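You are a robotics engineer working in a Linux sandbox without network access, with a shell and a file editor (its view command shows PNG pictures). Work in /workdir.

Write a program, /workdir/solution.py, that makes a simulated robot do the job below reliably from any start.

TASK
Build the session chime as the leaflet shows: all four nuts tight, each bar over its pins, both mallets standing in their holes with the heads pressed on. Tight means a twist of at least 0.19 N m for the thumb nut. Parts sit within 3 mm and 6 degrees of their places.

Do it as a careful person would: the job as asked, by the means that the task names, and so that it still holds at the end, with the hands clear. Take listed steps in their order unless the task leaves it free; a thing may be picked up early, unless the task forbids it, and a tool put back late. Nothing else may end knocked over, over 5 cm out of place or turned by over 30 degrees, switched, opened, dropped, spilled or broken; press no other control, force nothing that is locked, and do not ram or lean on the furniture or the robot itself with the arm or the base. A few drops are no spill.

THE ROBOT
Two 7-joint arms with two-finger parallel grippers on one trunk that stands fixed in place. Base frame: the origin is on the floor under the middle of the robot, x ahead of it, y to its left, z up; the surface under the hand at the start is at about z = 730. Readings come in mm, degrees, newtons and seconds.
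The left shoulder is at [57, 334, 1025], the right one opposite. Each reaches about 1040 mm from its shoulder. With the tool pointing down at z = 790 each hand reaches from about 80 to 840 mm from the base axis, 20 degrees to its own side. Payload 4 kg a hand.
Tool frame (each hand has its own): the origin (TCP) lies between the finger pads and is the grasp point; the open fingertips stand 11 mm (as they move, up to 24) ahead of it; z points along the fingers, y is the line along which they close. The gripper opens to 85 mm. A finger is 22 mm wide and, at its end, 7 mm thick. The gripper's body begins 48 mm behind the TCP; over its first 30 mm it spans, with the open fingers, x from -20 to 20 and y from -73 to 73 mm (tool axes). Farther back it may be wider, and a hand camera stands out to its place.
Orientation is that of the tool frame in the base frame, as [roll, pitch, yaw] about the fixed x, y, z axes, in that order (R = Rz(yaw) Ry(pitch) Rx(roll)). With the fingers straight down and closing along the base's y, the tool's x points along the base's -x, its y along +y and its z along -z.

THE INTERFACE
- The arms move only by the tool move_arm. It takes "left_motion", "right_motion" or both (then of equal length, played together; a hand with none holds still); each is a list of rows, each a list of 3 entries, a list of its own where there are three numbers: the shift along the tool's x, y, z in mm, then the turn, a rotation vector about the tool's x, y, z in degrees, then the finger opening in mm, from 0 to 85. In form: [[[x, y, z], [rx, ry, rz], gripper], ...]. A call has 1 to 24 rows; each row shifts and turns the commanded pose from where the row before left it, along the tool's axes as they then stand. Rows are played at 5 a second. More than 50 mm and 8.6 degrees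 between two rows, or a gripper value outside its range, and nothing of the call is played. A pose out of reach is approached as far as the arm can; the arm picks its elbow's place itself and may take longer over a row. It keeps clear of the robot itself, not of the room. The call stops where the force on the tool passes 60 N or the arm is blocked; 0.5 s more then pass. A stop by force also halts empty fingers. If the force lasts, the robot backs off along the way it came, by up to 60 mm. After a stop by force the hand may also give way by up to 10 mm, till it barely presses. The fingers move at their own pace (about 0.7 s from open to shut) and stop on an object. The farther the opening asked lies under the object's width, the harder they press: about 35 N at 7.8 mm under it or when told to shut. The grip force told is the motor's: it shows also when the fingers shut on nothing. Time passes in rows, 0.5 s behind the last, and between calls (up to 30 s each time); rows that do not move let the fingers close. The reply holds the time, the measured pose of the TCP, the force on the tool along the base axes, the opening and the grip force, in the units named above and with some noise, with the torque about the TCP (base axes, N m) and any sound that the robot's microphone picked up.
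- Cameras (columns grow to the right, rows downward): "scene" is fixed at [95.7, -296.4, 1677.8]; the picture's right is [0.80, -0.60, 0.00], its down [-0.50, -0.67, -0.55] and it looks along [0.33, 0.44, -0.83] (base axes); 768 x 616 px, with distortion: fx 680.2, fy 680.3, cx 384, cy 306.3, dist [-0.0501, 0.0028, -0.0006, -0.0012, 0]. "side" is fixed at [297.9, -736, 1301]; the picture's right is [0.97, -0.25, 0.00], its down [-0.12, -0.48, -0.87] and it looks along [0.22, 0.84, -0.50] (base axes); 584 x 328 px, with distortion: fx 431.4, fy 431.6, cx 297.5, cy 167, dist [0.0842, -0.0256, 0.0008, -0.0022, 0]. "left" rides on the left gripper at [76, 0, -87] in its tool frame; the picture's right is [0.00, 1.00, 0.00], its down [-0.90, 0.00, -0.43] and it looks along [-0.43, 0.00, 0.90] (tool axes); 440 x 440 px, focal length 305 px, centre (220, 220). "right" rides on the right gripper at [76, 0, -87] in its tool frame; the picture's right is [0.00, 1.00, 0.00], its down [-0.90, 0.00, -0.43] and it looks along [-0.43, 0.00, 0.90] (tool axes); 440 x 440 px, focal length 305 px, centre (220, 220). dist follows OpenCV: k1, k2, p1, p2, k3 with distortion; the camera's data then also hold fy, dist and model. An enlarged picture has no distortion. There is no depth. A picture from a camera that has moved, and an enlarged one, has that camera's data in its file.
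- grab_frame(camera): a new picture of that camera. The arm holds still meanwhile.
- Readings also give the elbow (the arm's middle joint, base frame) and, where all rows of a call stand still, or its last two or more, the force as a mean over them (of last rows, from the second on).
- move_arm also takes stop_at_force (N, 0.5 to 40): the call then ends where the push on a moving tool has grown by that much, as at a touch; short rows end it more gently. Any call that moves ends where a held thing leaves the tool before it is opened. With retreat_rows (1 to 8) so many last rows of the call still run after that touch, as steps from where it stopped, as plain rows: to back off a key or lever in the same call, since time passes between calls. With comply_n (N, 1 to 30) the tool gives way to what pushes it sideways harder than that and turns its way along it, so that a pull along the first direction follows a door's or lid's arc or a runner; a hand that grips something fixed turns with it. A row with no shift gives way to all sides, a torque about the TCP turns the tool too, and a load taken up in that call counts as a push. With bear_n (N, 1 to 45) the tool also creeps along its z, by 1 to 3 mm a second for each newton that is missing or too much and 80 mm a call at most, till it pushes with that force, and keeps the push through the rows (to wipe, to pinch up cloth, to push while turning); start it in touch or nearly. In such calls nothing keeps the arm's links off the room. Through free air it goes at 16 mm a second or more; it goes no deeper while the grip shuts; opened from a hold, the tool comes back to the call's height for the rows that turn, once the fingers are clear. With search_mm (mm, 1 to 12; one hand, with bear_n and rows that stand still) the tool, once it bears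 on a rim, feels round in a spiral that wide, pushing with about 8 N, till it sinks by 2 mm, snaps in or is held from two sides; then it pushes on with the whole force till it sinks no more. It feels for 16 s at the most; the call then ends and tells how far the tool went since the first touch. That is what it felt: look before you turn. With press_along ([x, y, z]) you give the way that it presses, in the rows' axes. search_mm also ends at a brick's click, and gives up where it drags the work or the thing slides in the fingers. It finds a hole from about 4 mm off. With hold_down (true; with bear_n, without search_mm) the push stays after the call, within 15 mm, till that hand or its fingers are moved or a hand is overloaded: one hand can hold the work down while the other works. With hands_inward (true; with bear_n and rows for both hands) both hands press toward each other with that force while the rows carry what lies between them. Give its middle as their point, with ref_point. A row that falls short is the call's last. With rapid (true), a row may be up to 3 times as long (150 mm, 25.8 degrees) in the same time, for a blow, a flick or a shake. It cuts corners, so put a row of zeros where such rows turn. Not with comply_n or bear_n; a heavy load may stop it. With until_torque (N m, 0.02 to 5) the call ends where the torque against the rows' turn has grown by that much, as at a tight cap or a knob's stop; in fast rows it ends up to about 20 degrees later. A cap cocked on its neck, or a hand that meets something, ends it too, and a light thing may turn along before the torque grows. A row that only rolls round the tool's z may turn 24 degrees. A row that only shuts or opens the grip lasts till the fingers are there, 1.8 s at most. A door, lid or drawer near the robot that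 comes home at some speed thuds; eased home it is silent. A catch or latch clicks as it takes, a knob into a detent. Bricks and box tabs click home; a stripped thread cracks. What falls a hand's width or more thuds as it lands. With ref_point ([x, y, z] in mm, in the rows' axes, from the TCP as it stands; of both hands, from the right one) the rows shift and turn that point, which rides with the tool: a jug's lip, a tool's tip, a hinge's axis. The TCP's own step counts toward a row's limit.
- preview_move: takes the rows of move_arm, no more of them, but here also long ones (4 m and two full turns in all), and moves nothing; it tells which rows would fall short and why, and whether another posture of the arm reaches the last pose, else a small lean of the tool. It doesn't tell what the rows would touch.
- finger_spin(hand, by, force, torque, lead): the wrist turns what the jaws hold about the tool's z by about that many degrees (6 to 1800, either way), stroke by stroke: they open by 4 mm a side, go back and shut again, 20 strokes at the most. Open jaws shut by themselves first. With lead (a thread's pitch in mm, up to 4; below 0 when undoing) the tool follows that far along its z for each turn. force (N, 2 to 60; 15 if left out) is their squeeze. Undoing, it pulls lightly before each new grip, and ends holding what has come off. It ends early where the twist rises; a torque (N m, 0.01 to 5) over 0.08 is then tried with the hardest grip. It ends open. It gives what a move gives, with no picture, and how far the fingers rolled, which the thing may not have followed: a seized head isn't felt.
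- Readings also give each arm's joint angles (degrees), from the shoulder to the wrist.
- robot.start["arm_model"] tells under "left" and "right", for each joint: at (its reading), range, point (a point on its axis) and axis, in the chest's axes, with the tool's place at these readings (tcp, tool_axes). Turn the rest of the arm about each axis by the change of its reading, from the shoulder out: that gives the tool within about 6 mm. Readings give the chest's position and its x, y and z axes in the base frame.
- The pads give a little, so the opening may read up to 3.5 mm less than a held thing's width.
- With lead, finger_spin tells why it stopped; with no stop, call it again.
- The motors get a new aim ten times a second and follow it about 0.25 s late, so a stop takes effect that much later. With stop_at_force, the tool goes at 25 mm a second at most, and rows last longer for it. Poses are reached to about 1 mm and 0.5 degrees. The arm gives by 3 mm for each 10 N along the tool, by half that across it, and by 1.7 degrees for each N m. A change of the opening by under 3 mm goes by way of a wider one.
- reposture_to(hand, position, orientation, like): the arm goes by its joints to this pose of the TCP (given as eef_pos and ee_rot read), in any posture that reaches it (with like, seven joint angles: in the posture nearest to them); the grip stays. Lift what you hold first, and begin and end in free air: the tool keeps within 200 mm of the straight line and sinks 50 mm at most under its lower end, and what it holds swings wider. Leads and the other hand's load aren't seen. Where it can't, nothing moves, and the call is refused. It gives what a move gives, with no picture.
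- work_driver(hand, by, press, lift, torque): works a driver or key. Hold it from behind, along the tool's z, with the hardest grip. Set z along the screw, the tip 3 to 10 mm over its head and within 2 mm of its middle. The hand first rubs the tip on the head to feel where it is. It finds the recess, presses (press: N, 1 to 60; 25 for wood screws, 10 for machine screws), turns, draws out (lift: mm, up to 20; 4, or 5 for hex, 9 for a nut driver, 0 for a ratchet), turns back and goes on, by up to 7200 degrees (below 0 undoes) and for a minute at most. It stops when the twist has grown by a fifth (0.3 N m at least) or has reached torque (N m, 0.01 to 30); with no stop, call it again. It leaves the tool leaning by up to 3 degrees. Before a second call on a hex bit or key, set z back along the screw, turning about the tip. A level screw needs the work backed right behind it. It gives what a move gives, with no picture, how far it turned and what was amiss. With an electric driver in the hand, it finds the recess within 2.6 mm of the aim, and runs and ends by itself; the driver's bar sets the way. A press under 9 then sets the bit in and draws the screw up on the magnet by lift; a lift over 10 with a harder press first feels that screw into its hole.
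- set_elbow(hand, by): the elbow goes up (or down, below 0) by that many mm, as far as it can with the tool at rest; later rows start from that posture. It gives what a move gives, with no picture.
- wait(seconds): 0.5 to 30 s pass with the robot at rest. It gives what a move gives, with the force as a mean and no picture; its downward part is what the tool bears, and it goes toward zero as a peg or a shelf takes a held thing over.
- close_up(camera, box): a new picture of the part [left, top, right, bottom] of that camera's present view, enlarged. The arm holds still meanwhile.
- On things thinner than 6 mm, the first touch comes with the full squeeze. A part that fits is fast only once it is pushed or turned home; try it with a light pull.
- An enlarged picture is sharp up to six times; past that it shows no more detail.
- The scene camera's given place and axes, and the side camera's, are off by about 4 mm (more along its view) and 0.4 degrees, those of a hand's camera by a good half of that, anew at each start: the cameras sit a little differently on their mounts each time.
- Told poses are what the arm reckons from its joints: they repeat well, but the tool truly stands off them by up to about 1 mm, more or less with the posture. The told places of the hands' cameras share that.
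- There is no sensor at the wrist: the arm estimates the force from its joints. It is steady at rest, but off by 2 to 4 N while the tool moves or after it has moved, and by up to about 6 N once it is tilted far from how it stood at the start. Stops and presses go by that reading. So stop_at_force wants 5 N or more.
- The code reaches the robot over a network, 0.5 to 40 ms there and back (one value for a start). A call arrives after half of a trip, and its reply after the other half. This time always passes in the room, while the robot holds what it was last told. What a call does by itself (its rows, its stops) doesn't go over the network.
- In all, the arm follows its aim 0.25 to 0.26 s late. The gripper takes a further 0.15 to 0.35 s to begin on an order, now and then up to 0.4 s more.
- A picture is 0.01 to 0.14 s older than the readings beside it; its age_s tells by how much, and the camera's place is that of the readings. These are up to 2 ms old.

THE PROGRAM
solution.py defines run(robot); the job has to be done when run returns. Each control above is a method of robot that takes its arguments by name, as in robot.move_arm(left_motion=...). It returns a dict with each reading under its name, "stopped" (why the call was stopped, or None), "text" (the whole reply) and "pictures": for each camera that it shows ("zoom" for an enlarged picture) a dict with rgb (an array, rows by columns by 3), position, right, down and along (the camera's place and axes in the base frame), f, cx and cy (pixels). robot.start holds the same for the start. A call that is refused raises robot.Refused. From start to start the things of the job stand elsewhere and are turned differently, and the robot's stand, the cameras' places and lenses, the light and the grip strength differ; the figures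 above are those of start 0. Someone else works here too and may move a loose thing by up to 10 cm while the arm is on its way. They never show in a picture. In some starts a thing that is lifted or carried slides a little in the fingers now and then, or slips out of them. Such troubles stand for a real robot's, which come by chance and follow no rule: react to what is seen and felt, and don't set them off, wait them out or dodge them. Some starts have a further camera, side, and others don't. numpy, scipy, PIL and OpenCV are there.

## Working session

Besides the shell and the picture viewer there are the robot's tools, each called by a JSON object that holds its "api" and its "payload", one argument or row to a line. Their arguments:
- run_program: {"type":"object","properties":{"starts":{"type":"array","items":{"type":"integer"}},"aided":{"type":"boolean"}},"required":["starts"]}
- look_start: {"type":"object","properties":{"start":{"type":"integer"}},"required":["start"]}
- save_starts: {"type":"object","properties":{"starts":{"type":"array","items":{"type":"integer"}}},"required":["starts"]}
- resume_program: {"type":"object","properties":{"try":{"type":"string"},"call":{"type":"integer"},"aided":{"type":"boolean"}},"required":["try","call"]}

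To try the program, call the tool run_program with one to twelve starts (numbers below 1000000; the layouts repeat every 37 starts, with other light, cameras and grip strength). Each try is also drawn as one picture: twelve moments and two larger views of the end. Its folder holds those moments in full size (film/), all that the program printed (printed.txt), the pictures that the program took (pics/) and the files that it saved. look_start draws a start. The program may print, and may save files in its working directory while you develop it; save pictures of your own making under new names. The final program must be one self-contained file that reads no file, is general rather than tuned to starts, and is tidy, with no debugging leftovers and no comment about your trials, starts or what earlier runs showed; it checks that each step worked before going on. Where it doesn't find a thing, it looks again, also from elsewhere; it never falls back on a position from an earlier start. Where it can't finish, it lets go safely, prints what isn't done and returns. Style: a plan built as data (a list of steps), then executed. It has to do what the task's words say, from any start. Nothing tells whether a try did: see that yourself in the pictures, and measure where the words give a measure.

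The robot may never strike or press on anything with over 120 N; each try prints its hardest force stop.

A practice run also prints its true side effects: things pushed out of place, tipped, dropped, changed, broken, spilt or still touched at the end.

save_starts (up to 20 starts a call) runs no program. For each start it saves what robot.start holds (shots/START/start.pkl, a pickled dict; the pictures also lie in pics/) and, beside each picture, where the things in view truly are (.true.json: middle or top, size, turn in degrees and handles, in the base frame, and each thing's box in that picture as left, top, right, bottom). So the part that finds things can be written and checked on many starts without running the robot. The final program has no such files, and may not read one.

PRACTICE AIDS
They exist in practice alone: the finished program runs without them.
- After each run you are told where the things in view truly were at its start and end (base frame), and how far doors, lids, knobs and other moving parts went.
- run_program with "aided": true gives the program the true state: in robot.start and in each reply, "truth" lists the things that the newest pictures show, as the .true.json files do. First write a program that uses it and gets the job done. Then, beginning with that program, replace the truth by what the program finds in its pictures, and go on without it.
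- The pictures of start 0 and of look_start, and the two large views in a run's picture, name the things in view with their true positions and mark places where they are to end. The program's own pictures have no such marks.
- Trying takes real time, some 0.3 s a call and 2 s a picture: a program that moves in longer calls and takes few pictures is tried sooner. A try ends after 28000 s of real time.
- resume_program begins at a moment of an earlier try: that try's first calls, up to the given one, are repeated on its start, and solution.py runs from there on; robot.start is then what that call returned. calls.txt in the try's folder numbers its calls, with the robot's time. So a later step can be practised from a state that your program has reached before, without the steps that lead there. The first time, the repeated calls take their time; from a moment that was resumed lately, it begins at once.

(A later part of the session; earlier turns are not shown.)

```bash
cd /workdir && sed -n 376,424p src/a_core.py && sed -n 1,52p src/d_find.py && cat src/c_parts.py
```

```text
        trace(self, control)

    def raise_elbow(self):
        top = self.posture(self.pose).elbow
        swung_out = self.side * self.elbow[1] > max(self.side * top[1] + 15, ELBOW_ROOM - 35)
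        if swung_out or np.linalg.norm(top - self.elbow) > 70:
            self.call("set_elbow", by=float(top[2] - self.elbow[2] + 10))

    def reposture(self, pose):
        """Goes to the pose by the joints, into the posture with the elbow up and the wrist unwound."""
        angles = Rotation.from_matrix(pose[:3, :3]).as_euler("xyz", degrees=True)
        self.call("reposture_to", position=(pose[:3, 3] + self.bias).tolist(), orientation=angles.tolist(),
                  like=[0, 20, 0, 80, 0, 80, 0])

    def unwind(self):
        """Brings an arm that has got into an awkward posture back to the usual one."""
        _, shoulder, swivel, _, forearm, wrist, _ = self.joints
        if min(shoulder, wrist) < 0 or max(abs(swivel), abs(forearm)) > 110:
            R = self.aim[:3, :3]
            for nearer in (frame((*self.position[:2], 1080), R), frame(self.ready[:3, 3], R), self.ready):
                self.play(self.path(self.aim, nearer))
                with contextlib.suppress(Trouble):
                    self.reposture(self.ready)
                    return

    def camera(self, pose=None):
        return (self.pose if pose is None else pose) @ self.told_mount @ self.mount_error

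    def look(self, points=None, margin=8.0):
        """A picture from the hand's camera, enlarged round the points if any are given."""
        box = None
        if points is not None:
            seen = apply(inv(self.camera()), np.atleast_2d(points))
            depth = np.maximum(seen[:, 2:], 20)
            pixels = np.clip(220 + self.focal * seen[:, :2] / depth, 0, 440)
            low, high = pixels.min(0), pixels.max(0)
            half = int(np.clip((high - low).max() / 2 + self.focal * margin / depth.mean(), 37, 220))
            u, v = np.clip(np.round((low + high) / 2).astype(int), half, 440 - half).tolist()
            box = [u - half, v - half, u + half, v + half] if half < 200 else None
        if box:
            picture = self.robot.close_up(camera=self.name, box=box)["pictures"]["zoom"]
        else:
            picture = self.robot.grab_frame(camera=self.name)["pictures"][self.name]
        return View(picture, self)


def camera_frame(picture):
    R = np.column_stack([picture["right"], picture["down"], picture["along"]])
    return frame(picture["position"], Rotation.from_matrix(R).as_matrix())


# ---------------------------------------------------------------- finding things

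WORK_AREA = (180, 1100, -620, 700)
CELL = 2.0
OPPONENT = np.array([[1 / 3, 1 / 3, 1 / 3], [1, -1, 0], [0.5, 0.5, -1]], np.float32)


def table_tone(view):
    points = corners(np.arange(220, 950, 8), np.arange(-520, 520, 8), (TABLE,))
    pixels = view.project(points)
    tones = sample(view.tone, pixels)[view.sees(pixels)]
    return np.median(tones if len(tones) > 50 else view.tone.reshape(-1, 3), axis=0)


class Chart:
    """A top view of one level, fused from several pictures; the ignored blocks look like table in it."""

    def __init__(self, views, area, level, ignored=NOTHING):
        x, y = np.meshgrid(np.arange(*area[:2], CELL), np.arange(*area[2:], CELL))
        self.points, self.origin = np.dstack([x, y, 0 * x + level]), vec(area[0], area[2])
        layers = []
        for view in views:
            pixels = view.project(self.points)
            colour = (sample(view.tone, pixels) - table_tone(view)) @ OPPONENT.T
            colour *= sample(view.free_of(ignored), pixels)[..., None]
            layers.append(np.where(view.sees(pixels)[..., None], colour, np.inf).astype(np.float32))
        layers = np.array(layers)
        layers.sort(axis=0)
        count = np.isfinite(layers).sum(0)
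        middle = [np.take_along_axis(layers, np.maximum(count - k, 0)[None] // 2, 0)[0] for k in (0, 1)]
        self.seen = count[..., 0] > 0
        self.colour = cv2.GaussianBlur(np.where(count > 0, (middle[0] + middle[1]) / 2, 0), (0, 0), 0.7)
        light, red, yellow = np.moveaxis(self.colour, -1, 0)
        busy = cv2.blur(np.abs(light - cv2.blur(light, (7, 7))), (5, 5))
        self.odd = (np.hypot(1.5 * red, yellow - 0.14 * light) > 0.17) | (light < -0.95) | (busy > 0.09)

    def bare_round(self, point, radius):
        """The share of bare table on a circle."""
        circle = apply(frame(point), ring(0, 0, 0, radius)[:, :3])
        return sample(np.float32(self.seen & ~self.odd), (circle[:, :2] - self.origin) / CELL).mean()

    def cover(self, mask, points, margin=0.0):
        """Marks the cells within the margin of the points' outline."""
        hull = cv2.convexHull(np.round((points[:, :2] - self.origin) / CELL).astype(np.int32))
        cv2.fillConvexPoly(mask, hull, 1)
        cv2.polylines(mask, [hull], True, 1, max(1, int(2 * margin / CELL)))

    def patches(self, test, length, width, yaws, sides, count):
        """Where an oblong that passes the colour test stands out against its sides: pairs of contrast and pose."""
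        like, reach = np.float32(np.clip(test(self.colour), 0, 1)), np.hypot(length, width) // (2 * CELL) + 1


# ---------------------------------------------------------------- the kit
# Each part's frame lies in the middle of its top face, x along its length.

TABLE, RACK_HEIGHT, STAND_HEIGHT, STICK_FOOT = 730.0, 14.0, 31.0, 6.0
BOX_HEIGHT, SLOT_DEPTH, STUD_HEIGHT, HOLE_DEPTH = 36.0, 27.0, 20.0, 24.0
STUDS = [(x, side * y) for side in (1, -1) for x, y in ((-164.3, 43.4), (127.2, 27.8))]
MALLET_HOLES = [(168.4, 30.0), (168.4, -30.0)]
RAIL_HEIGHT, RAIL_HOLE, FELT, PIN_PITCH, PIN_HEIGHT = 12.0, 146.0, 1.5, 36.0, 15.0
BAR_HEIGHT, BAR_HOLE = 6.0, 0.2765
NUT_HEIGHT, HEAD_HEIGHT, STICK_LENGTH, TENON = 15.0, 22.0, 147.0, 12.0
LEAFLET_WIDTH, LEAFLET_HEIGHT, LEAFLET_LEAN = 420.6, 300.0, 30.0
PAD_OPENING = 40.0
TABLE_TOP = block((150, 1300), (-1000, 1000), (TABLE - 40, TABLE))
WALLS = np.vstack([block((-300, 1300), side * vec(HAND_ROOM, 1000), (0, 2000)) for side in (-1, 1)])


def stud_edges(x, y, eye, lowest=2.0):
    return np.vstack([ring(x, y, STUD_HEIGHT, 2.0, count=14), flanks(x, y, lowest, STUD_HEIGHT - 2, 3.05, eye)])


def box_edges(eye):
    rim = outline(-186.2, 186.2, -61.7, 61.7, -0.5, weight=0.6)
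    far = (np.cross(rim[:, 3:6], UP) * (eye - rim[:, :3])).sum(1) < 0
    rim[~far, 7] = 0.15
    rows = [rim, outline(-144.2, 106.9, -15.9, 15.9, 0, weight=0.1),
            skirt(-186.2, 186.2, -61.7, 61.7, 0.5 - BOX_HEIGHT, eye, 0.15)]
    rows += [ring(x, y, 0, 6.7, 1, count=28) for x, y in MALLET_HOLES]
    return np.vstack(rows + [stud_edges(x, y, eye) for x, y in STUDS])


def rail_edges(eye):
    rows, rise = [slab(320, 19.8, RAIL_HEIGHT, eye, 0.7)], unit(eye[1:])[1]
    pins = PIN_PITCH * np.arange(-3, 4)
    if rise > 0.3:
        rows += [outline(-124, 124, -5, 5, FELT, 1)] + [ring(x, 0, 0, 3.4, 1) for x in (-RAIL_HOLE, RAIL_HOLE)]
        rows += [near_half(ring(x, 0, FELT, 2.5, count=12), eye) for x in pins]
    if rise > -0.6:
        lowest = 3 - 12 * min(rise, 0)
        rows += [ring(x, 0, PIN_HEIGHT + 0.3, 1.2, weight=0.6, count=10) for x in pins]
        rows += [flanks(x, 0, lowest, 11, 2.5, eye, gap=2 if rise > 0.3 else 1) for x in pins]
    return np.vstack(rows)


def bar_edges(length):
    def edges(eye):
        rise = unit(eye[1:])[1]
        holes = [ring(side * BAR_HOLE * length, 0, -BAR_HEIGHT * (rise < 0), 3.25, 1)
                 for side in (-1, 1) if abs(rise) > 0.3]
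        return np.vstack([slab(length, 22, BAR_HEIGHT, eye)] + holes)
    return edges


nut_edges = lathed([(12.5, -10, 0, 0.5), (7.25, -NUT_HEIGHT, -9, 0.5)],
                   [ring(0, 0, 0, 11.8, count=36), ring(0, 0, 0, 3.3, 1, 1.5), ring(0, 0, -10, 12.5, 0, 0.6, 36),
                    ring(0, 0, -NUT_HEIGHT, 7.25, count=24), ring(0, 0, -NUT_HEIGHT, 4.1, 0, 0.7)])
head_edges = barrel([(8.8, 0, 0), (11.8, -1.8, 1), (13.4, -5.8, 0), (13.4, -16.2, 0), (11.8, -20.2, 0.4),
                     (8.8, -22, 0.6)], 3.3)
stick_edges = lathed([(3, -TENON, -2, 1), (4.45, -74.4, -TENON, 1), (5.45, -STICK_LENGTH, -74.4, 1)],
                     [ring(0, 0, 0, 2.0, count=14), ring(0, 0, -TENON, 4.45, weight=0.5),
                      ring(0, 0, -74.4, 5.45, count=24), ring(0, 0, -STICK_LENGTH, 5.0, count=24)])


def leaflet_edges(_eye):
    """The leaflet's frame lies in the middle of its lower edge; it leans toward x."""
    side, top = vec(0, LEAFLET_WIDTH / 2, 0), rot((0, LEAFLET_LEAN, 0)) @ UP * 0.8 * LEAFLET_HEIGHT
    return np.vstack([line(-side, side), line(-side, top - side), line(side, top + side)])


def pad_edges(_eye):
    """The light side faces of the finger pads, in the tool's frame, at PAD_OPENING."""
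    rows = []
    for side in (-1, 1):
        rows += [line((11, side * y, -13), (11, side * y, 18), gap=1.5) for y in (21.68, 26.64)]
        rows += [line((11, side * 22, z), (11, side * 26.3, z), gap=0.6) for z in (-14.15, 19.7)]
    return np.vstack(rows)


# Colours are lightness, redness and yellowness as seen against the table's. A colour test
# gives about 1 for the part and 0 for the table.

def coloured(*colour):
    size = lambda c: np.linalg.norm(c * vec(0.12, 1, 1), axis=-1)
    return lambda seen: 1 - size(seen - vec(*colour)) / size(vec(*colour))


def walnut(seen):
    tint = cv2.GaussianBlur(seen, (0, 0), 2) @ vec(0, 1.5, -1)
    return np.minimum(tint / 0.13, 3 - tint / 0.13) * (seen[..., 1] > -0.06)


def black(seen):
    return seen[..., 0] / -1.1


def felt_on_wood(seen):
    dark_line = cv2.morphologyEx(seen[..., 0], cv2.MORPH_BLACKHAT, np.ones((11, 11), np.uint8))
    return np.minimum(dark_line / 0.8, cv2.dilate(seen[..., 2], np.ones((7, 7), np.uint8)) / 0.14)


def paper(seen):
    return np.maximum(coloured(0.2, -0.1, -0.22)(seen), (0.3 * seen[..., 0] - seen[..., 2]) / 0.25)


beech = coloured(0.15, 0.1, 0.18)


def brass(seen):
    return np.maximum(coloured(0.2, 0.07, 0.57)(seen), seen[..., 0] / 0.6)


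class Kind:
    """A sort of part: its looks, its bulk and how it is gripped.

    The pads centre on the waist and the fingertips reach to the depth; both count from the top.
    Its bulk is one block from the depth of the body down, and the upper blocks.
    The mouths are the points underneath that have to meet their pins or holes.
    It counts as seen where the share of its edges that a picture shows is at least sure.
    Let go on the table with a tilt of up to rights, it falls upright.
    """

    def __init__(self, name, edges, size, colour, sure, waist=0.0, depth=0.0, rights=0.0, grip=None, holes=0.0,
                 body=0.0, upper=()):
        self.name, self.edges, self.colour, self.sure = name, edges, colour, sure
        self.waist, self.depth, self.rights = waist, depth, rights
        self.length, self.width, self.height = size
        self.round = self.length == self.width
        self.grip = grip or self.width
        self.release = self.grip + (12 if self.round else 5)
        x, y = self.length / 2, self.width / 2
        self.solid = np.vstack([block((-x, x), (-y, y), (-self.height, -body)), *upper])
        self.corners = corners((-x, x), (-y, y), (-self.height, 0))
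        self.hull = np.vstack([edges(z * UP)[:, :3] for z in (-999, 999)]) if self.round else self.corners
        self.mouths = corners((-holes, holes), (0,), (-self.height,))
        band = min(waist, depth - waist)
        self.band = 2 * band
        self.flanks = corners((0,), (-self.grip / 2, self.grip / 2), np.linspace(-band, band, 25) - waist)
        self.base, self.up = self, UP

    @property
    def long_edge(self):
        """The frame of a bar or rail that stands on its side, in its own frame."""
        return frame((0, self.width / 2, -self.height / 2), rot((-90, 0, 0)))

    def sideways(self):
        """A bar or rail as it is gripped by its top and its underside."""
        down, rights = inv(self.long_edge), min(self.rights, math.degrees(math.atan2(self.width, self.height)) - 3)
        kind = Kind(self.name, turned(self.edges, down), (self.length, self.height, self.width), self.colour,
                    0.75 * self.sure, 3.5, 7, rights, upper=[posed(down, self.solid[1:])])
        kind.base, kind.up = self, down[:3, 2]
        return kind


BAR_COLOURS = {"red": (-0.28, 0.81, 0.32), "orange": (-0.2, 0.51, 1.03), "yellow": (0.08, 0.04, 0.94),
               "green": (-0.46, -0.86, 0.06), "blue": (-0.26, -0.49, -1.07), "purple": (-0.09, 0.28, -0.66),
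               "pink": (0.24, 0.39, -0.19)}
BARS = [Kind(f"{name} bar", bar_edges(150 - 7 * i), (150 - 7 * i, 22, BAR_HEIGHT), coloured(*colour), 0.6, 3, 6, 80,
             holes=BAR_HOLE * (150 - 7 * i))
        for i, (name, colour) in enumerate(BAR_COLOURS.items())]
BOX = Kind("box", box_edges, (372.4, 123.4, BOX_HEIGHT), walnut, 0.3, body=SLOT_DEPTH,
           upper=[block((x - 3, x + 3), (y - 3, y + 3), (0, STUD_HEIGHT)) for x, y in STUDS]
           + [block(xs, (-61.7, 61.7), (-SLOT_DEPTH, 0)) for xs in ((-186.2, -144), (107, 186.2))]
           + [block((-144, 107), ys, (-SLOT_DEPTH, 0)) for ys in ((-61.7, -15.7), (15.7, 61.7))])
RAIL = Kind("rail", rail_edges, (320, 20, RAIL_HEIGHT), felt_on_wood, 0.62, 4.75, 9.5, 52, holes=RAIL_HOLE,
            upper=[block((x - 2.5, x + 2.5), (-2.5, 2.5), (0, PIN_HEIGHT)) for x in PIN_PITCH * np.arange(-3, 4)])
NUT = Kind("nut", nut_edges, (25, 25, NUT_HEIGHT), brass, 0.5, 5, 11, 28)
STICK = Kind("stick", stick_edges, (11, 11, STICK_LENGTH), black, 0.5, 26, 44, grip=8.7)
HEAD = Kind("head", head_edges, (26.6, 26.6, HEAD_HEIGHT), coloured(0.3, -0.1, -0.24), 0.33, 9, 18, 28)
KIT = {RAIL: 2, NUT: 4, **dict.fromkeys(BARS, 1), STICK: 2, HEAD: 2}


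class Part:
    def __init__(self, kind, pose, strayed=False):
        self.kind, self.pose, self.strayed = kind, pose, strayed

    @property
    def solid(self):
        return posed(self.pose, self.kind.solid)

    @property
    def middle(self):
        return apply(self.pose, (0, 0, -self.kind.height / 2))

    @property
    def tilt(self):
        return angle_between(self.pose[:3, :3] @ self.kind.up, UP)

    @property
    def heights(self):
        return apply(self.pose, self.kind.hull)[:, 2]

    @property
    def on_table(self):
        """Whether it lies the right way up on the table itself."""
        return self.tilt < 8 and self.pose[2, 3] < TABLE + self.kind.height + 3

    @property
    def floor(self):
        """The lowest that the fingertips may go beside it."""
        lowest = self.heights.min()
        return TABLE if lowest < TABLE + (RACK_HEIGHT + 3 if self.kind in BARS else 3) else lowest

    def upright(self):
        """The part as it would stand on the table here, the right way up."""
        kind = self.kind.base
        return Part(kind, flat(*self.middle[:2], TABLE + kind.height, heading(self.pose[:, 0])))


# ---------------------------------------------------------------- the hand camera's mount

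def traced(view, model, pose):
    """The model's edge points, with the pixels, normals and weights that the picture gives for them."""
    rows, pixels, normals = visible_edges(view, model, pose)
    span = max(1.6, 0.4 * view.scale(apply(pose, rows[:, :3].mean(0))))
    offsets, clarity = edge_offsets(view, rows, pixels, normals, span)
    weights = rows[:, 7] * clarity / (1 + (2 * offsets / span) ** 2)
    return rows[:, :3], pixels + offsets[:, None] * normals, normals, np.sqrt(weights)


def fit_mount(arm, pad_view, box_views, box):
    """Corrects the camera's mount by the pads and by pairs of a view and the box's pose in it.

    Returns the box's pose that agrees with them all.
    """
    pad_view.clear = np.pad(np.ones((434, 434), np.uint8), 3)
    pads, _ = fit([pad_view], pad_edges, pad_view.tool, (5, 5, 5, 0, 0, 0), 0.5, (3, 3, 3, 0.3, 0.3, 0.3))
    sights = [(pad_view, traced(pad_view, pad_edges, pads))]
    sights += [(view, traced(view, box_edges, pose)) for view, pose in box_views]
    # The unknowns: the mount, the box, and for each picture how far the arm stood off its reading.
    loose = np.array([[2.5] * 3 + [0.25] * 3, [20, 20, 1.5, 0.02, 0.02, 5], [0.1] * 3 + [0.01] * 3]
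                     + [[0.3] * 3 + [0.05] * 3] * len(box_views))

    def misfit(unknowns):
        mount, shift, *wobbles = unknowns.reshape(-1, 6) * loose
        errors = [unknowns]
        for (view, (points, pixels, normals, weights)), wobble in zip(sights, wobbles):
            points = apply(view.tool if view is pad_view else nudged(box, shift), points)
            seen = view.project(points, nudged(view.told, mount + wobble))
            errors.append(weights * ((seen - pixels) * normals).sum(1))
        return np.concatenate(errors)

    mount, shift = (optimize.least_squares(misfit, np.zeros(loose.size), method="lm").x.reshape(-1, 6) * loose)[:2]
    arm.mount_error = nudged(np.eye(4), mount)
    return nudged(box, shift)


def supports(parts):
    """The rack under the bars and the stand round the sticks."""
    blocks = [NOTHING]
    for part in parts:
        if part.kind in BARS and part.pose[2, 3] > TABLE + RACK_HEIGHT:
            for x in BAR_HOLE * part.kind.length * vec(-1, 1):
                bearer = block((x - 7, x + 7), (-44, 44), (-BAR_HEIGHT - RACK_HEIGHT, -BAR_HEIGHT))
                peg = block((x - 2.5, x + 2.5), (-2.5, 2.5), (-BAR_HEIGHT, 3))
                blocks += [posed(part.pose, bearer), posed(part.pose, peg)]
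    sticks = [part.pose[:3, 3] for part in parts if part.kind is STICK]
    for a, b in zip(sticks, sticks[::-1]):
        blocks.append(posed(flat(*a[:2], TABLE, heading(b - a)), block((-27, 27), (-26, 26), (0, STAND_HEIGHT))))
    return np.vstack(blocks)
```

```bash
cd /workdir && sed -n 1,420p src/f_job.py
```

```text
# ---------------------------------------------------------------- the plan

# seat: the part's pose in the box's frame. entry: how far above it the part meets its pins or hole.
# hover: the height from which the hand camera sees both the part and its place.
Step = namedtuple("Step", "title kind seat entry hover")


def make_plan(box):
    """The leaflet's steps in their order."""
    def between(a, b, height):
        return flat(*(vec(*a) + b) / 2, height, heading(vec(*b) - a))

    def from_the_left(points):
        return sorted(points, key=lambda point: -apply(box, (*point, 0))[1])

    rails = [between(*STUDS[i:i + 2], RAIL_HEIGHT) for i in (0, 2)]
    pins = [[apply(rail, (PIN_PITCH * i, 0, 0))[:2] for rail in rails] for i in range(-3, 4)]
    holes, stick_top = from_the_left(MALLET_HOLES), STICK_LENGTH - HOLE_DEPTH
    return ([Step(f"rail {i + 1}", RAIL, seat, STUD_HEIGHT, 28) for i, seat in enumerate(rails)]
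            + [Step(f"thumb nut {i + 1}", NUT, flat(*stud, RAIL_HEIGHT + NUT_HEIGHT), STUD_HEIGHT - RAIL_HEIGHT, 33)
               for i, stud in enumerate(from_the_left(STUDS))]
            + [Step(bar.name, bar, between(*pair, RAIL_HEIGHT + FELT + BAR_HEIGHT), PIN_HEIGHT - FELT, 26)
               for bar, pair in zip(BARS, pins)]
            + [Step(f"mallet stick {i + 1}", STICK, flat(*hole, stick_top), HOLE_DEPTH, 44)
               for i, hole in enumerate(holes)]
            + [Step(f"mallet head {i + 1}", HEAD, flat(*hole, stick_top - TENON + HEAD_HEIGHT), TENON, 42)
               for i, hole in enumerate(holes)])


# ---------------------------------------------------------------- the bench: what is where, and getting about

LANES = {"left": (380, 120), "right": (-360, -110)}


class Bench:
    def __init__(self, robot):
        self.arms = [Arm(robot, name) for name in ("left", "right")]
        self.views = [View(robot.start["pictures"][arm.name], arm) for arm in self.arms]
        for view in self.views:
            view.arm.table_tone = table_tone(view)
        self.box, self.box_fresh = None, False
        self.loose, self.fitted, self.homes = [], {}, []
        self.leaflet = self.fixtures = self.clutter = NOTHING
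        self.bare = self.load = None
        self.ghosts, self.failed_searches = [], 0

    def things(self):
        fitted = [Part(kind, self.box.pose @ pose) for kind, pose in self.fitted.values()]
        return [self.box] + fitted + self.loose if self.box else []

    def solids(self, without=None):
        things = [thing.solid for thing in self.things() if thing is not without]
        return np.vstack([self.leaflet, self.fixtures] + things)

    def known(self):
        return Things(self.solids(), np.vstack([NOTHING] + [thing.solid for thing in self.things()[1:]]))

    def other(self, arm):
        return self.arms[arm is self.arms[0]]

    def obstacles(self, arm, without=None):
        return np.vstack([self.solids(without), self.clutter, WALLS, posed(self.other(arm).rest, hand_solid(85))])

    def park(self, arm):
        if not arm.resting():
            self.move(arm, arm.ready)
            arm.go(arm.rest)

    def travel(self, arm, goal, opening=None):
        """Takes the hand to the goal, with the other one out of the way."""
        self.park(self.other(arm))
        if arm.resting():
            arm.go(arm.ready)
        self.move(arm, goal, opening)

    def move(self, arm, goal, opening=None):
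        load = self.load if self.load and self.load.arm is arm else None
        carried, step = (posed(load.held, load.kind.solid), 30) if load else (NOTHING, ROW_SHIFT)
        widest = max(arm.width, opening or 0)
        shapes = [np.vstack([hand_solid(round(width)), carried]) for width in (arm.width, widest)]
        goals, margin = safe_way(arm, goal, *shapes, np.vstack([self.obstacles(arm), TABLE_TOP]))
        trace_way(goals, margin)
        if margin < 0:
            arm.setbacks.append(goal)
            raise NoWay("there is no free way for the hand")
        arm.raise_elbow()
        if widest > arm.width + 5 and arm.position[2] < TABLE + 200:
            arm.go(goals.pop(0))
        arm.go(*goals, opening=opening, step=step)
        arm.raise_elbow()

    def can_look_from(self, arm, tool):
        return arm.reaches(tool, 8) and gap(posed(tool, hand_solid(85)), self.obstacles(arm)) > 25

    def look_round(self, arm, point, distance, twists, points=None, opening=85):
        """Pictures of the point from several sides, enlarged round the points if any are given."""
        azimuth, views = arm.azimuth(point), []
        for twist in twists:
            tools = (aimed(arm, point, distance + more, azimuth + share * twist, lean(azimuth, tilt))
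                     for share in (1, 0.65, 0.35) for tilt in (0, 10, -10, 20, -20, 30, 40, 50)
                     for more in (0, 60, 120))
            views += self.look_from(arm, tools, points, opening)
        return views

    def look_along(self, arm, part, points):
        """A picture that faces one end of a round part as squarely as can be."""
        azimuth = arm.azimuth(part.middle)
        tools = [aimed(arm, part.middle, 230, azimuth + twist, lean(azimuth + toward, tilt))
                 for twist, toward, tilt in itertools.product(range(-120, 121, 30), range(0, 360, 30), (20, 35))]
        facing = lambda tool: abs(unit(arm.camera(tool)[:3, 3] - part.middle) @ part.pose[:3, 2])
        return self.look_from(arm, sorted(tools, key=facing, reverse=True), points)

    def look_from(self, arm, tools, points, opening=85):
        """A list with the picture from the first of the poses that the hand can get to, or an empty one."""
        for tool in itertools.islice((tool for tool in tools if self.can_look_from(arm, tool)), 3):
            with contextlib.suppress(NoWay):
                self.travel(arm, tool, None if self.load else opening)
                view = arm.look(points)
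                dump(view, "round")
                return [view]
        return []

    def nearest_arm(self, point):
        return min(self.arms, key=lambda arm: np.linalg.norm((point - arm.shoulder)[:2]))

    # Looking round

    def scan(self, shift=0.0):
        """Pictures of the whole table from high above it."""
        views = []
        for arm in self.arms:
            outer, inner = LANES[arm.name]
            for x, y, z, tilt in ((460, outer, 1120, 4), (620, outer, 1100, 32), (620, inner, 1100, 32),
                                  (460, inner, 1120, 4)):
                self.travel(arm, frame((x + shift / 2, y - shift * arm.side, z), tool_rotation(0, lean(0, tilt))), 85)
                views.append(arm.look())
                dump(views[-1], "survey")
        return views

    def box_views(self, arm, twists):
        views = []
        for end, turns in ((-150, twists), (150, twists[::-1])):
            points = apply(self.box.pose, corners((end - 45, end + 45), (-62, 62), (0,)))
            views += self.look_round(arm, apply(self.box.pose, (end, 0, 0)), 290, turns, points, PAD_OPENING)
        return views

    def calibrate(self, arm):
        """Corrects the arm's camera by the box; returns the box's pose as that arm sees it."""
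        views = self.box_views(arm, (-80, 80))
        pads = arm.look(apply(arm.pose, corners((11,), (-28, 28), (-15, 21))), 4)
        dump(pads, "fing")
        guesses = [self.box.pose @ flat(0, 0, 0, flip) for flip in (0, 180)]
        fits = [[fit([view], box_edges, guess, (10, 10, 0, 0, 0, 0), 1.5, (8, 8, 4, 0.3, 0.3, 1.5)) for view in views]
                for guess in guesses]
        flip = np.argmax([sum(share for _, share in way) for way in fits])
        good = [(view, pose) for view, (pose, share) in zip(views, fits[flip]) if share > 0.6]
        log("calibration", arm.name, [[round(float(fit[1]), 2) for fit in way] for way in fits])
        if len(good) < 2:
            raise Trouble("the box is not where it was seen")
        return fit_mount(arm, pads, good, guesses[flip])

    def survey(self, shift=0.0):
        """Finds the box, calibrates both hands on it and takes stock of the parts."""
        self.views += self.scan(shift)
        pose, share = find_box(self.views)
        if share < 0.25:
            raise Trouble("the box was not found")
        self.box = Part(BOX, pose)
        self.take_stock()
        seen = {}
        for arm in self.arms[::-1]:
            seen[arm] = self.box.pose = self.calibrate(arm)
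        along = sum(pose[:3, 0] for pose in seen.values())
        self.box.pose = flat(*np.mean([pose[:2, 3] for pose in seen.values()], 0), TABLE + BOX_HEIGHT, heading(along))
        for arm, pose in seen.items():
            arm.correct(pose[:3, 3] - self.box.pose[:3, 3])
            log("box", arm.name, show(pose), "bias", arm.bias.round(2))
        self.take_stock()
        if len(self.loose) < sum(KIT.values()):
            self.views += self.scan(shift + 70)
            self.take_stock()

    def take_stock(self):
        self.loose, chart = find_parts(self.views, WORK_AREA, KIT, self.box.solid)
        self.homes = [(part.kind, part.pose) for part in self.loose]
        self.leaflet, self.fixtures = find_leaflet(self.views, chart), supports(self.loose)
        self.clutter, self.bare = find_clutter(self.views, chart, self.solids())
        log("stock", len(self.loose), [(p.kind.name[:4], *p.pose[:3, 3].round().astype(int).tolist(), round(float(p.merit), 2)) for p in self.loose])
        dump_state(self)

    def search(self, kind, point):
        """Looks for a part that is not where it was: round the point first, then all over the table.

        A search that fails makes the next one look from other places, and at more of what it glimpses.
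        """
        point, variation = vec(*point[:2], TABLE), wrap(43 * self.failed_searches, 70)
        twists = vec(-105, 0, 105) + variation
        views = self.look_round(self.nearest_arm(point), point, 400, twists)
        near = (point[0] - 260, point[0] + 260, point[1] - 260, point[1] + 260)
        part, share = self.examine(self.suspects(views, near, kind, point), twists)
        if share < kind.sure + 0.12:
            farther = self.suspects(views + self.scan(2 * abs(variation)), WORK_AREA, kind, point)
            part, share = best_of([(part, share), self.examine(farther, twists)])
        if share < kind.sure:
            self.failed_searches += 1
            raise Trouble(f"a {kind.name} was not found")
        self.loose.append(part)

    def suspects(self, views, area, kind, point):
        """What the pictures show that may be the lost part, the likeliest first."""
        if not views:
            return []
        alike = [thing.solid for thing in self.things() if thing.kind is kind or {thing.kind, kind} == {NUT, HEAD}]
        ignored = np.vstack([self.leaflet[:1], self.fixtures if kind is RAIL else NOTHING] + alike)
        everything = np.vstack([ignored] + [thing.solid for thing in self.things()])
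        things, places = self.known(), glimpses(views, area, kind, [ignored, everything])
        fits = [locate(near, kind, place, things) for place in places[:12 + 6 * min(self.failed_searches, 3)]
                if (near := views_of(views, place[:3, 3], 3))]
        # A part that slips out as it is lifted often falls back to where it was.
        fits += [trace_part(near, kind, pose, things) for home, pose in self.homes
                 if home is kind and (near := views_of(views, pose[:3, 3], 3))]
        if kind is STICK:
            # A standing stick hardly shows from above, so it is tried all round the point as well.
            places += [frame(point + shift) for shift in corners(*[range(-108, 109, 18)] * 2, (0,))]
        fits += standing(views, kind, places, things) if kind.round else []

        def doubt(part, share):
            false_alarms = sum(math.dist(part.middle, ghost) < 15 for ghost in self.ghosts)
            return math.dist(part.middle, point) / 2000 + 0.15 * false_alarms - share

        chosen = []
        for part, share in sorted(fits, key=lambda pair: doubt(*pair)):
            if share > 0.2: log("suspect %.2f" % share, part.middle.round(), "tilt %.0f" % angle_between(part.pose[:3, 2], UP))
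            if share > 0.5 * kind.sure and all(math.dist(part.middle, other.middle) > 15 for other in chosen):
                chosen.append(part)
        return chosen

    def examine(self, suspects, twists):
        """Takes a close look at the first suspects; returns the best of them and the share of its edges found."""
        best = None, 0
        for suspect in suspects[:3]:
            kind = suspect.kind
            size = 14 + np.linalg.norm(kind.corners[0] * (1, 1, 0.75))
            spot = apply(suspect.pose, (0, 0, -kind.height * (0.75 if kind is STICK else 0.5)))
            arm, points = self.nearest_arm(spot), spot + size * corners((-0.8, 0.8), (-0.8, 0.8), (0,))
            near = self.look_round(arm, spot, 200 + size / 2, twists, points)
            if len(near) < 2:
                continue
            place = flat(*spot, heading(suspect.pose[:, 2 if kind.round else 0]))
            dump_locate(near, kind, place, self.solids())
            things = self.known()
            part, share = best_of([trace_part(near, kind, suspect.pose, things), locate(near, kind, place, things)])
            if kind in BARS:
                part.pose = face_up(near, part)
            if kind is HEAD and share > kind.sure:
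                part.pose = bore_down(near + (self.look_along(arm, part, points) if 55 < part.tilt < 125 else []), part)
            log("LOCATE", kind.name, "%.2f" % share, show(part.pose), "middle", part.middle.round(1), "tilt %.0f" % angle_between(part.pose[:3, 2], UP))
            best = best_of([best, (part, share)])
            if share > kind.sure + 0.12:
                break
            self.ghosts.append(suspect.middle)
        return best

    # The box

    def chime_edges(self):
        """The model of the box with the parts that are fitted to it."""
        parts = [Part(BOX, np.eye(4))] + [Part(kind, pose) for kind, pose in self.fitted.values()]

        @functools.lru_cache(None)
        def edges(*eye):
            rows = []
            for part in parts:
                own = turned(part.kind.edges, part.pose)(vec(*eye))
                others = np.vstack([NOTHING] + [other.solid for other in parts[1:] if other is not part])
                if part.kind in (BOX, RAIL):
                    rows.append(own[~shaded(own[:, :3], vec(*eye), others)])
            return np.vstack(rows)
        return lambda eye: edges(*np.round(eye / 5) * 5)

    def box_in(self, view, hidden):
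        """The box's pose as this close picture shows it."""
        pose, share = fit([view], self.chime_edges(), self.box.pose, (4, 4, 0, 0, 0, 0), 1.0,
                          (1.0, 1.0, 0.25, 0, 0, 0.15), hidden)
        log("box check %.2f" % share, show(inv(self.box.pose) @ pose))
        if not self.box_fresh and (share < BOX.sure or math.dist(pose[:3, 3], self.box.pose[:3, 3]) > 1.8):
            raise BoxMoved("the box is not where it was")
        return pose if share > BOX.sure else self.box.pose

    def find_box_again(self, arm):
        views = self.look_round(arm, self.box.pose[:3, 3], 330, (-60, 60))
        model = self.chime_edges()
        load = self.load
        hidden = np.vstack([NOTHING] + [posed(view.tool @ load.held, load.kind.solid) for view in views if load])
        guesses = [sweep(views, model, self.box.pose @ flat(x, y, 0, yaw), (36, 36, 0, 0, 0, 4), 4, hidden)
                   for x, y, yaw in corners((0, -70, 70), (0, -70, 70), (0, -9, 9, -18, 18))]
        pose, share = best_of(refine(views, model, guess, (5, 5, 0.25, 0, 0, 3), 5, hidden) for guess in guesses)
        log("BOX AGAIN %.2f" % share, show(inv(self.box.pose) @ pose))
        if share > 0.4:
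            self.box.pose = flat(*pose[:2, 3], TABLE + BOX_HEIGHT, heading(pose[:, 0]))
            self.box_fresh = True


# ---------------------------------------------------------------- the work

class Load:
    """A part in a hand, with its pose in the tool's frame and the pose from which it was taken."""

    def __init__(self, arm, kind, held, origin):
        self.arm, self.kind, self.held, self.origin = arm, kind, held, origin
        self.probes = PROBES[:6 if kind.round else None]

    @property
    def pose(self):
        return self.arm.pose @ self.held

    def in_hand(self):
        return self.kind.grip - 5 < self.arm.width < self.kind.grip + 7


NUT_TORQUE, LEAST_TORQUE, NUT_PITCH, NUT_TURN = 0.27, 0.23, 1.0, 2150.0
TRIES = 16
# Where a part does not go in at once, it is tried a little beside: along, across and turned.
PROBES = [(0, 0, 0), (0, 0, 0), (1.6, 0, 0), (-1.6, 0, 0), (0, 1.6, 0), (0, -1.6, 0), (0, 0, 0.6), (0, 0, -0.6)]


class Builder(Bench):
    def __init__(self, robot):
        super().__init__(robot)
        self.missing, self.last_seen, self.pulled_from, self.tight = [], {}, [], {}

    def get_ready(self):
        """Surveys the table, from other places if need be; False if that does not succeed."""
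        for shift in (0, 70, -60):
            try:
                for arm in self.arms:
                    if not shift:
                        arm.reposture(arm.ready)
                    arm.unwind()
                self.survey(shift)
                return True
            except Trouble as trouble:
                note(f"survey: {trouble}")
        return False

    def withdraw(self):
        """Puts back what is still held and takes both hands out of the way."""
        for action in [self.put_back] + [functools.partial(self.park, arm) for arm in self.arms]:
            for _ in range(3):
                try:
                    action()
                    break
                except Trouble as trouble:
                    note(f"withdrawing: {trouble}")
                    with contextlib.suppress(Trouble):
                        self.back_off()

    def back_off(self):
        """Draws a hand that stands among the things back along its axis, by feel."""
        for arm in self.arms:
            if arm.position[2] < TABLE + 260:
                arm.feel(-40 * arm.aim[:3, 2], step=4)

    def carry_out(self, step):
        """Works at the step till its part is seen in its place; False if that does not come about."""
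        trouble = None
        for _ in range(TRIES):
            try:
                if trouble:
                    trouble, last = None, trouble
                    self.recover(step, last)
                if step.title not in self.fitted:
                    if not self.load:
                        self.fetch(step)
                    if self.goal_for(self.load, step)[0] is None:
                        self.set_down(step)
                        continue
                    self.place(step)
                self.inspect(step)
                self.ghosts, self.failed_searches = [], 0
                return True
            except Trouble as new:
                note(f"{step.title}: {new}")
                trouble = new
        return False

    def recover(self, step, trouble):
        load = self.load
        if load and not load.in_hand():
            self.missing.append((load.kind.base, load.pose[:3, 3]))
            self.load = None
        if isinstance(trouble, NoWay):
            self.back_off()
        for arm in self.arms:
            arm.unwind()
        if isinstance(trouble, BoxMoved):
            self.find_box_again(load.arm)
        elif self.load and load.kind is not STICK:
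            self.set_down(step)

    def fetch(self, step):
        self.restock(step.kind)
        grip = self.choose_grip(step)
        if grip is None:
            self.pull_nearer(step.kind)
            raise Trouble(f"the {step.kind.name} had to be pulled into reach")
        self.pick_up(grip)

    def restock(self, kind):
        """Looks for the parts that were lost, and for one of this kind if none is known."""
        while self.missing:
            lost, point = self.missing.pop()
            self.last_seen[lost] = point
            self.search(lost, point)
        if all(part.kind is not kind for part in self.loose):
            self.search(kind, self.last_seen.get(kind, self.box.pose[:3, 3]))

    # Choosing
```

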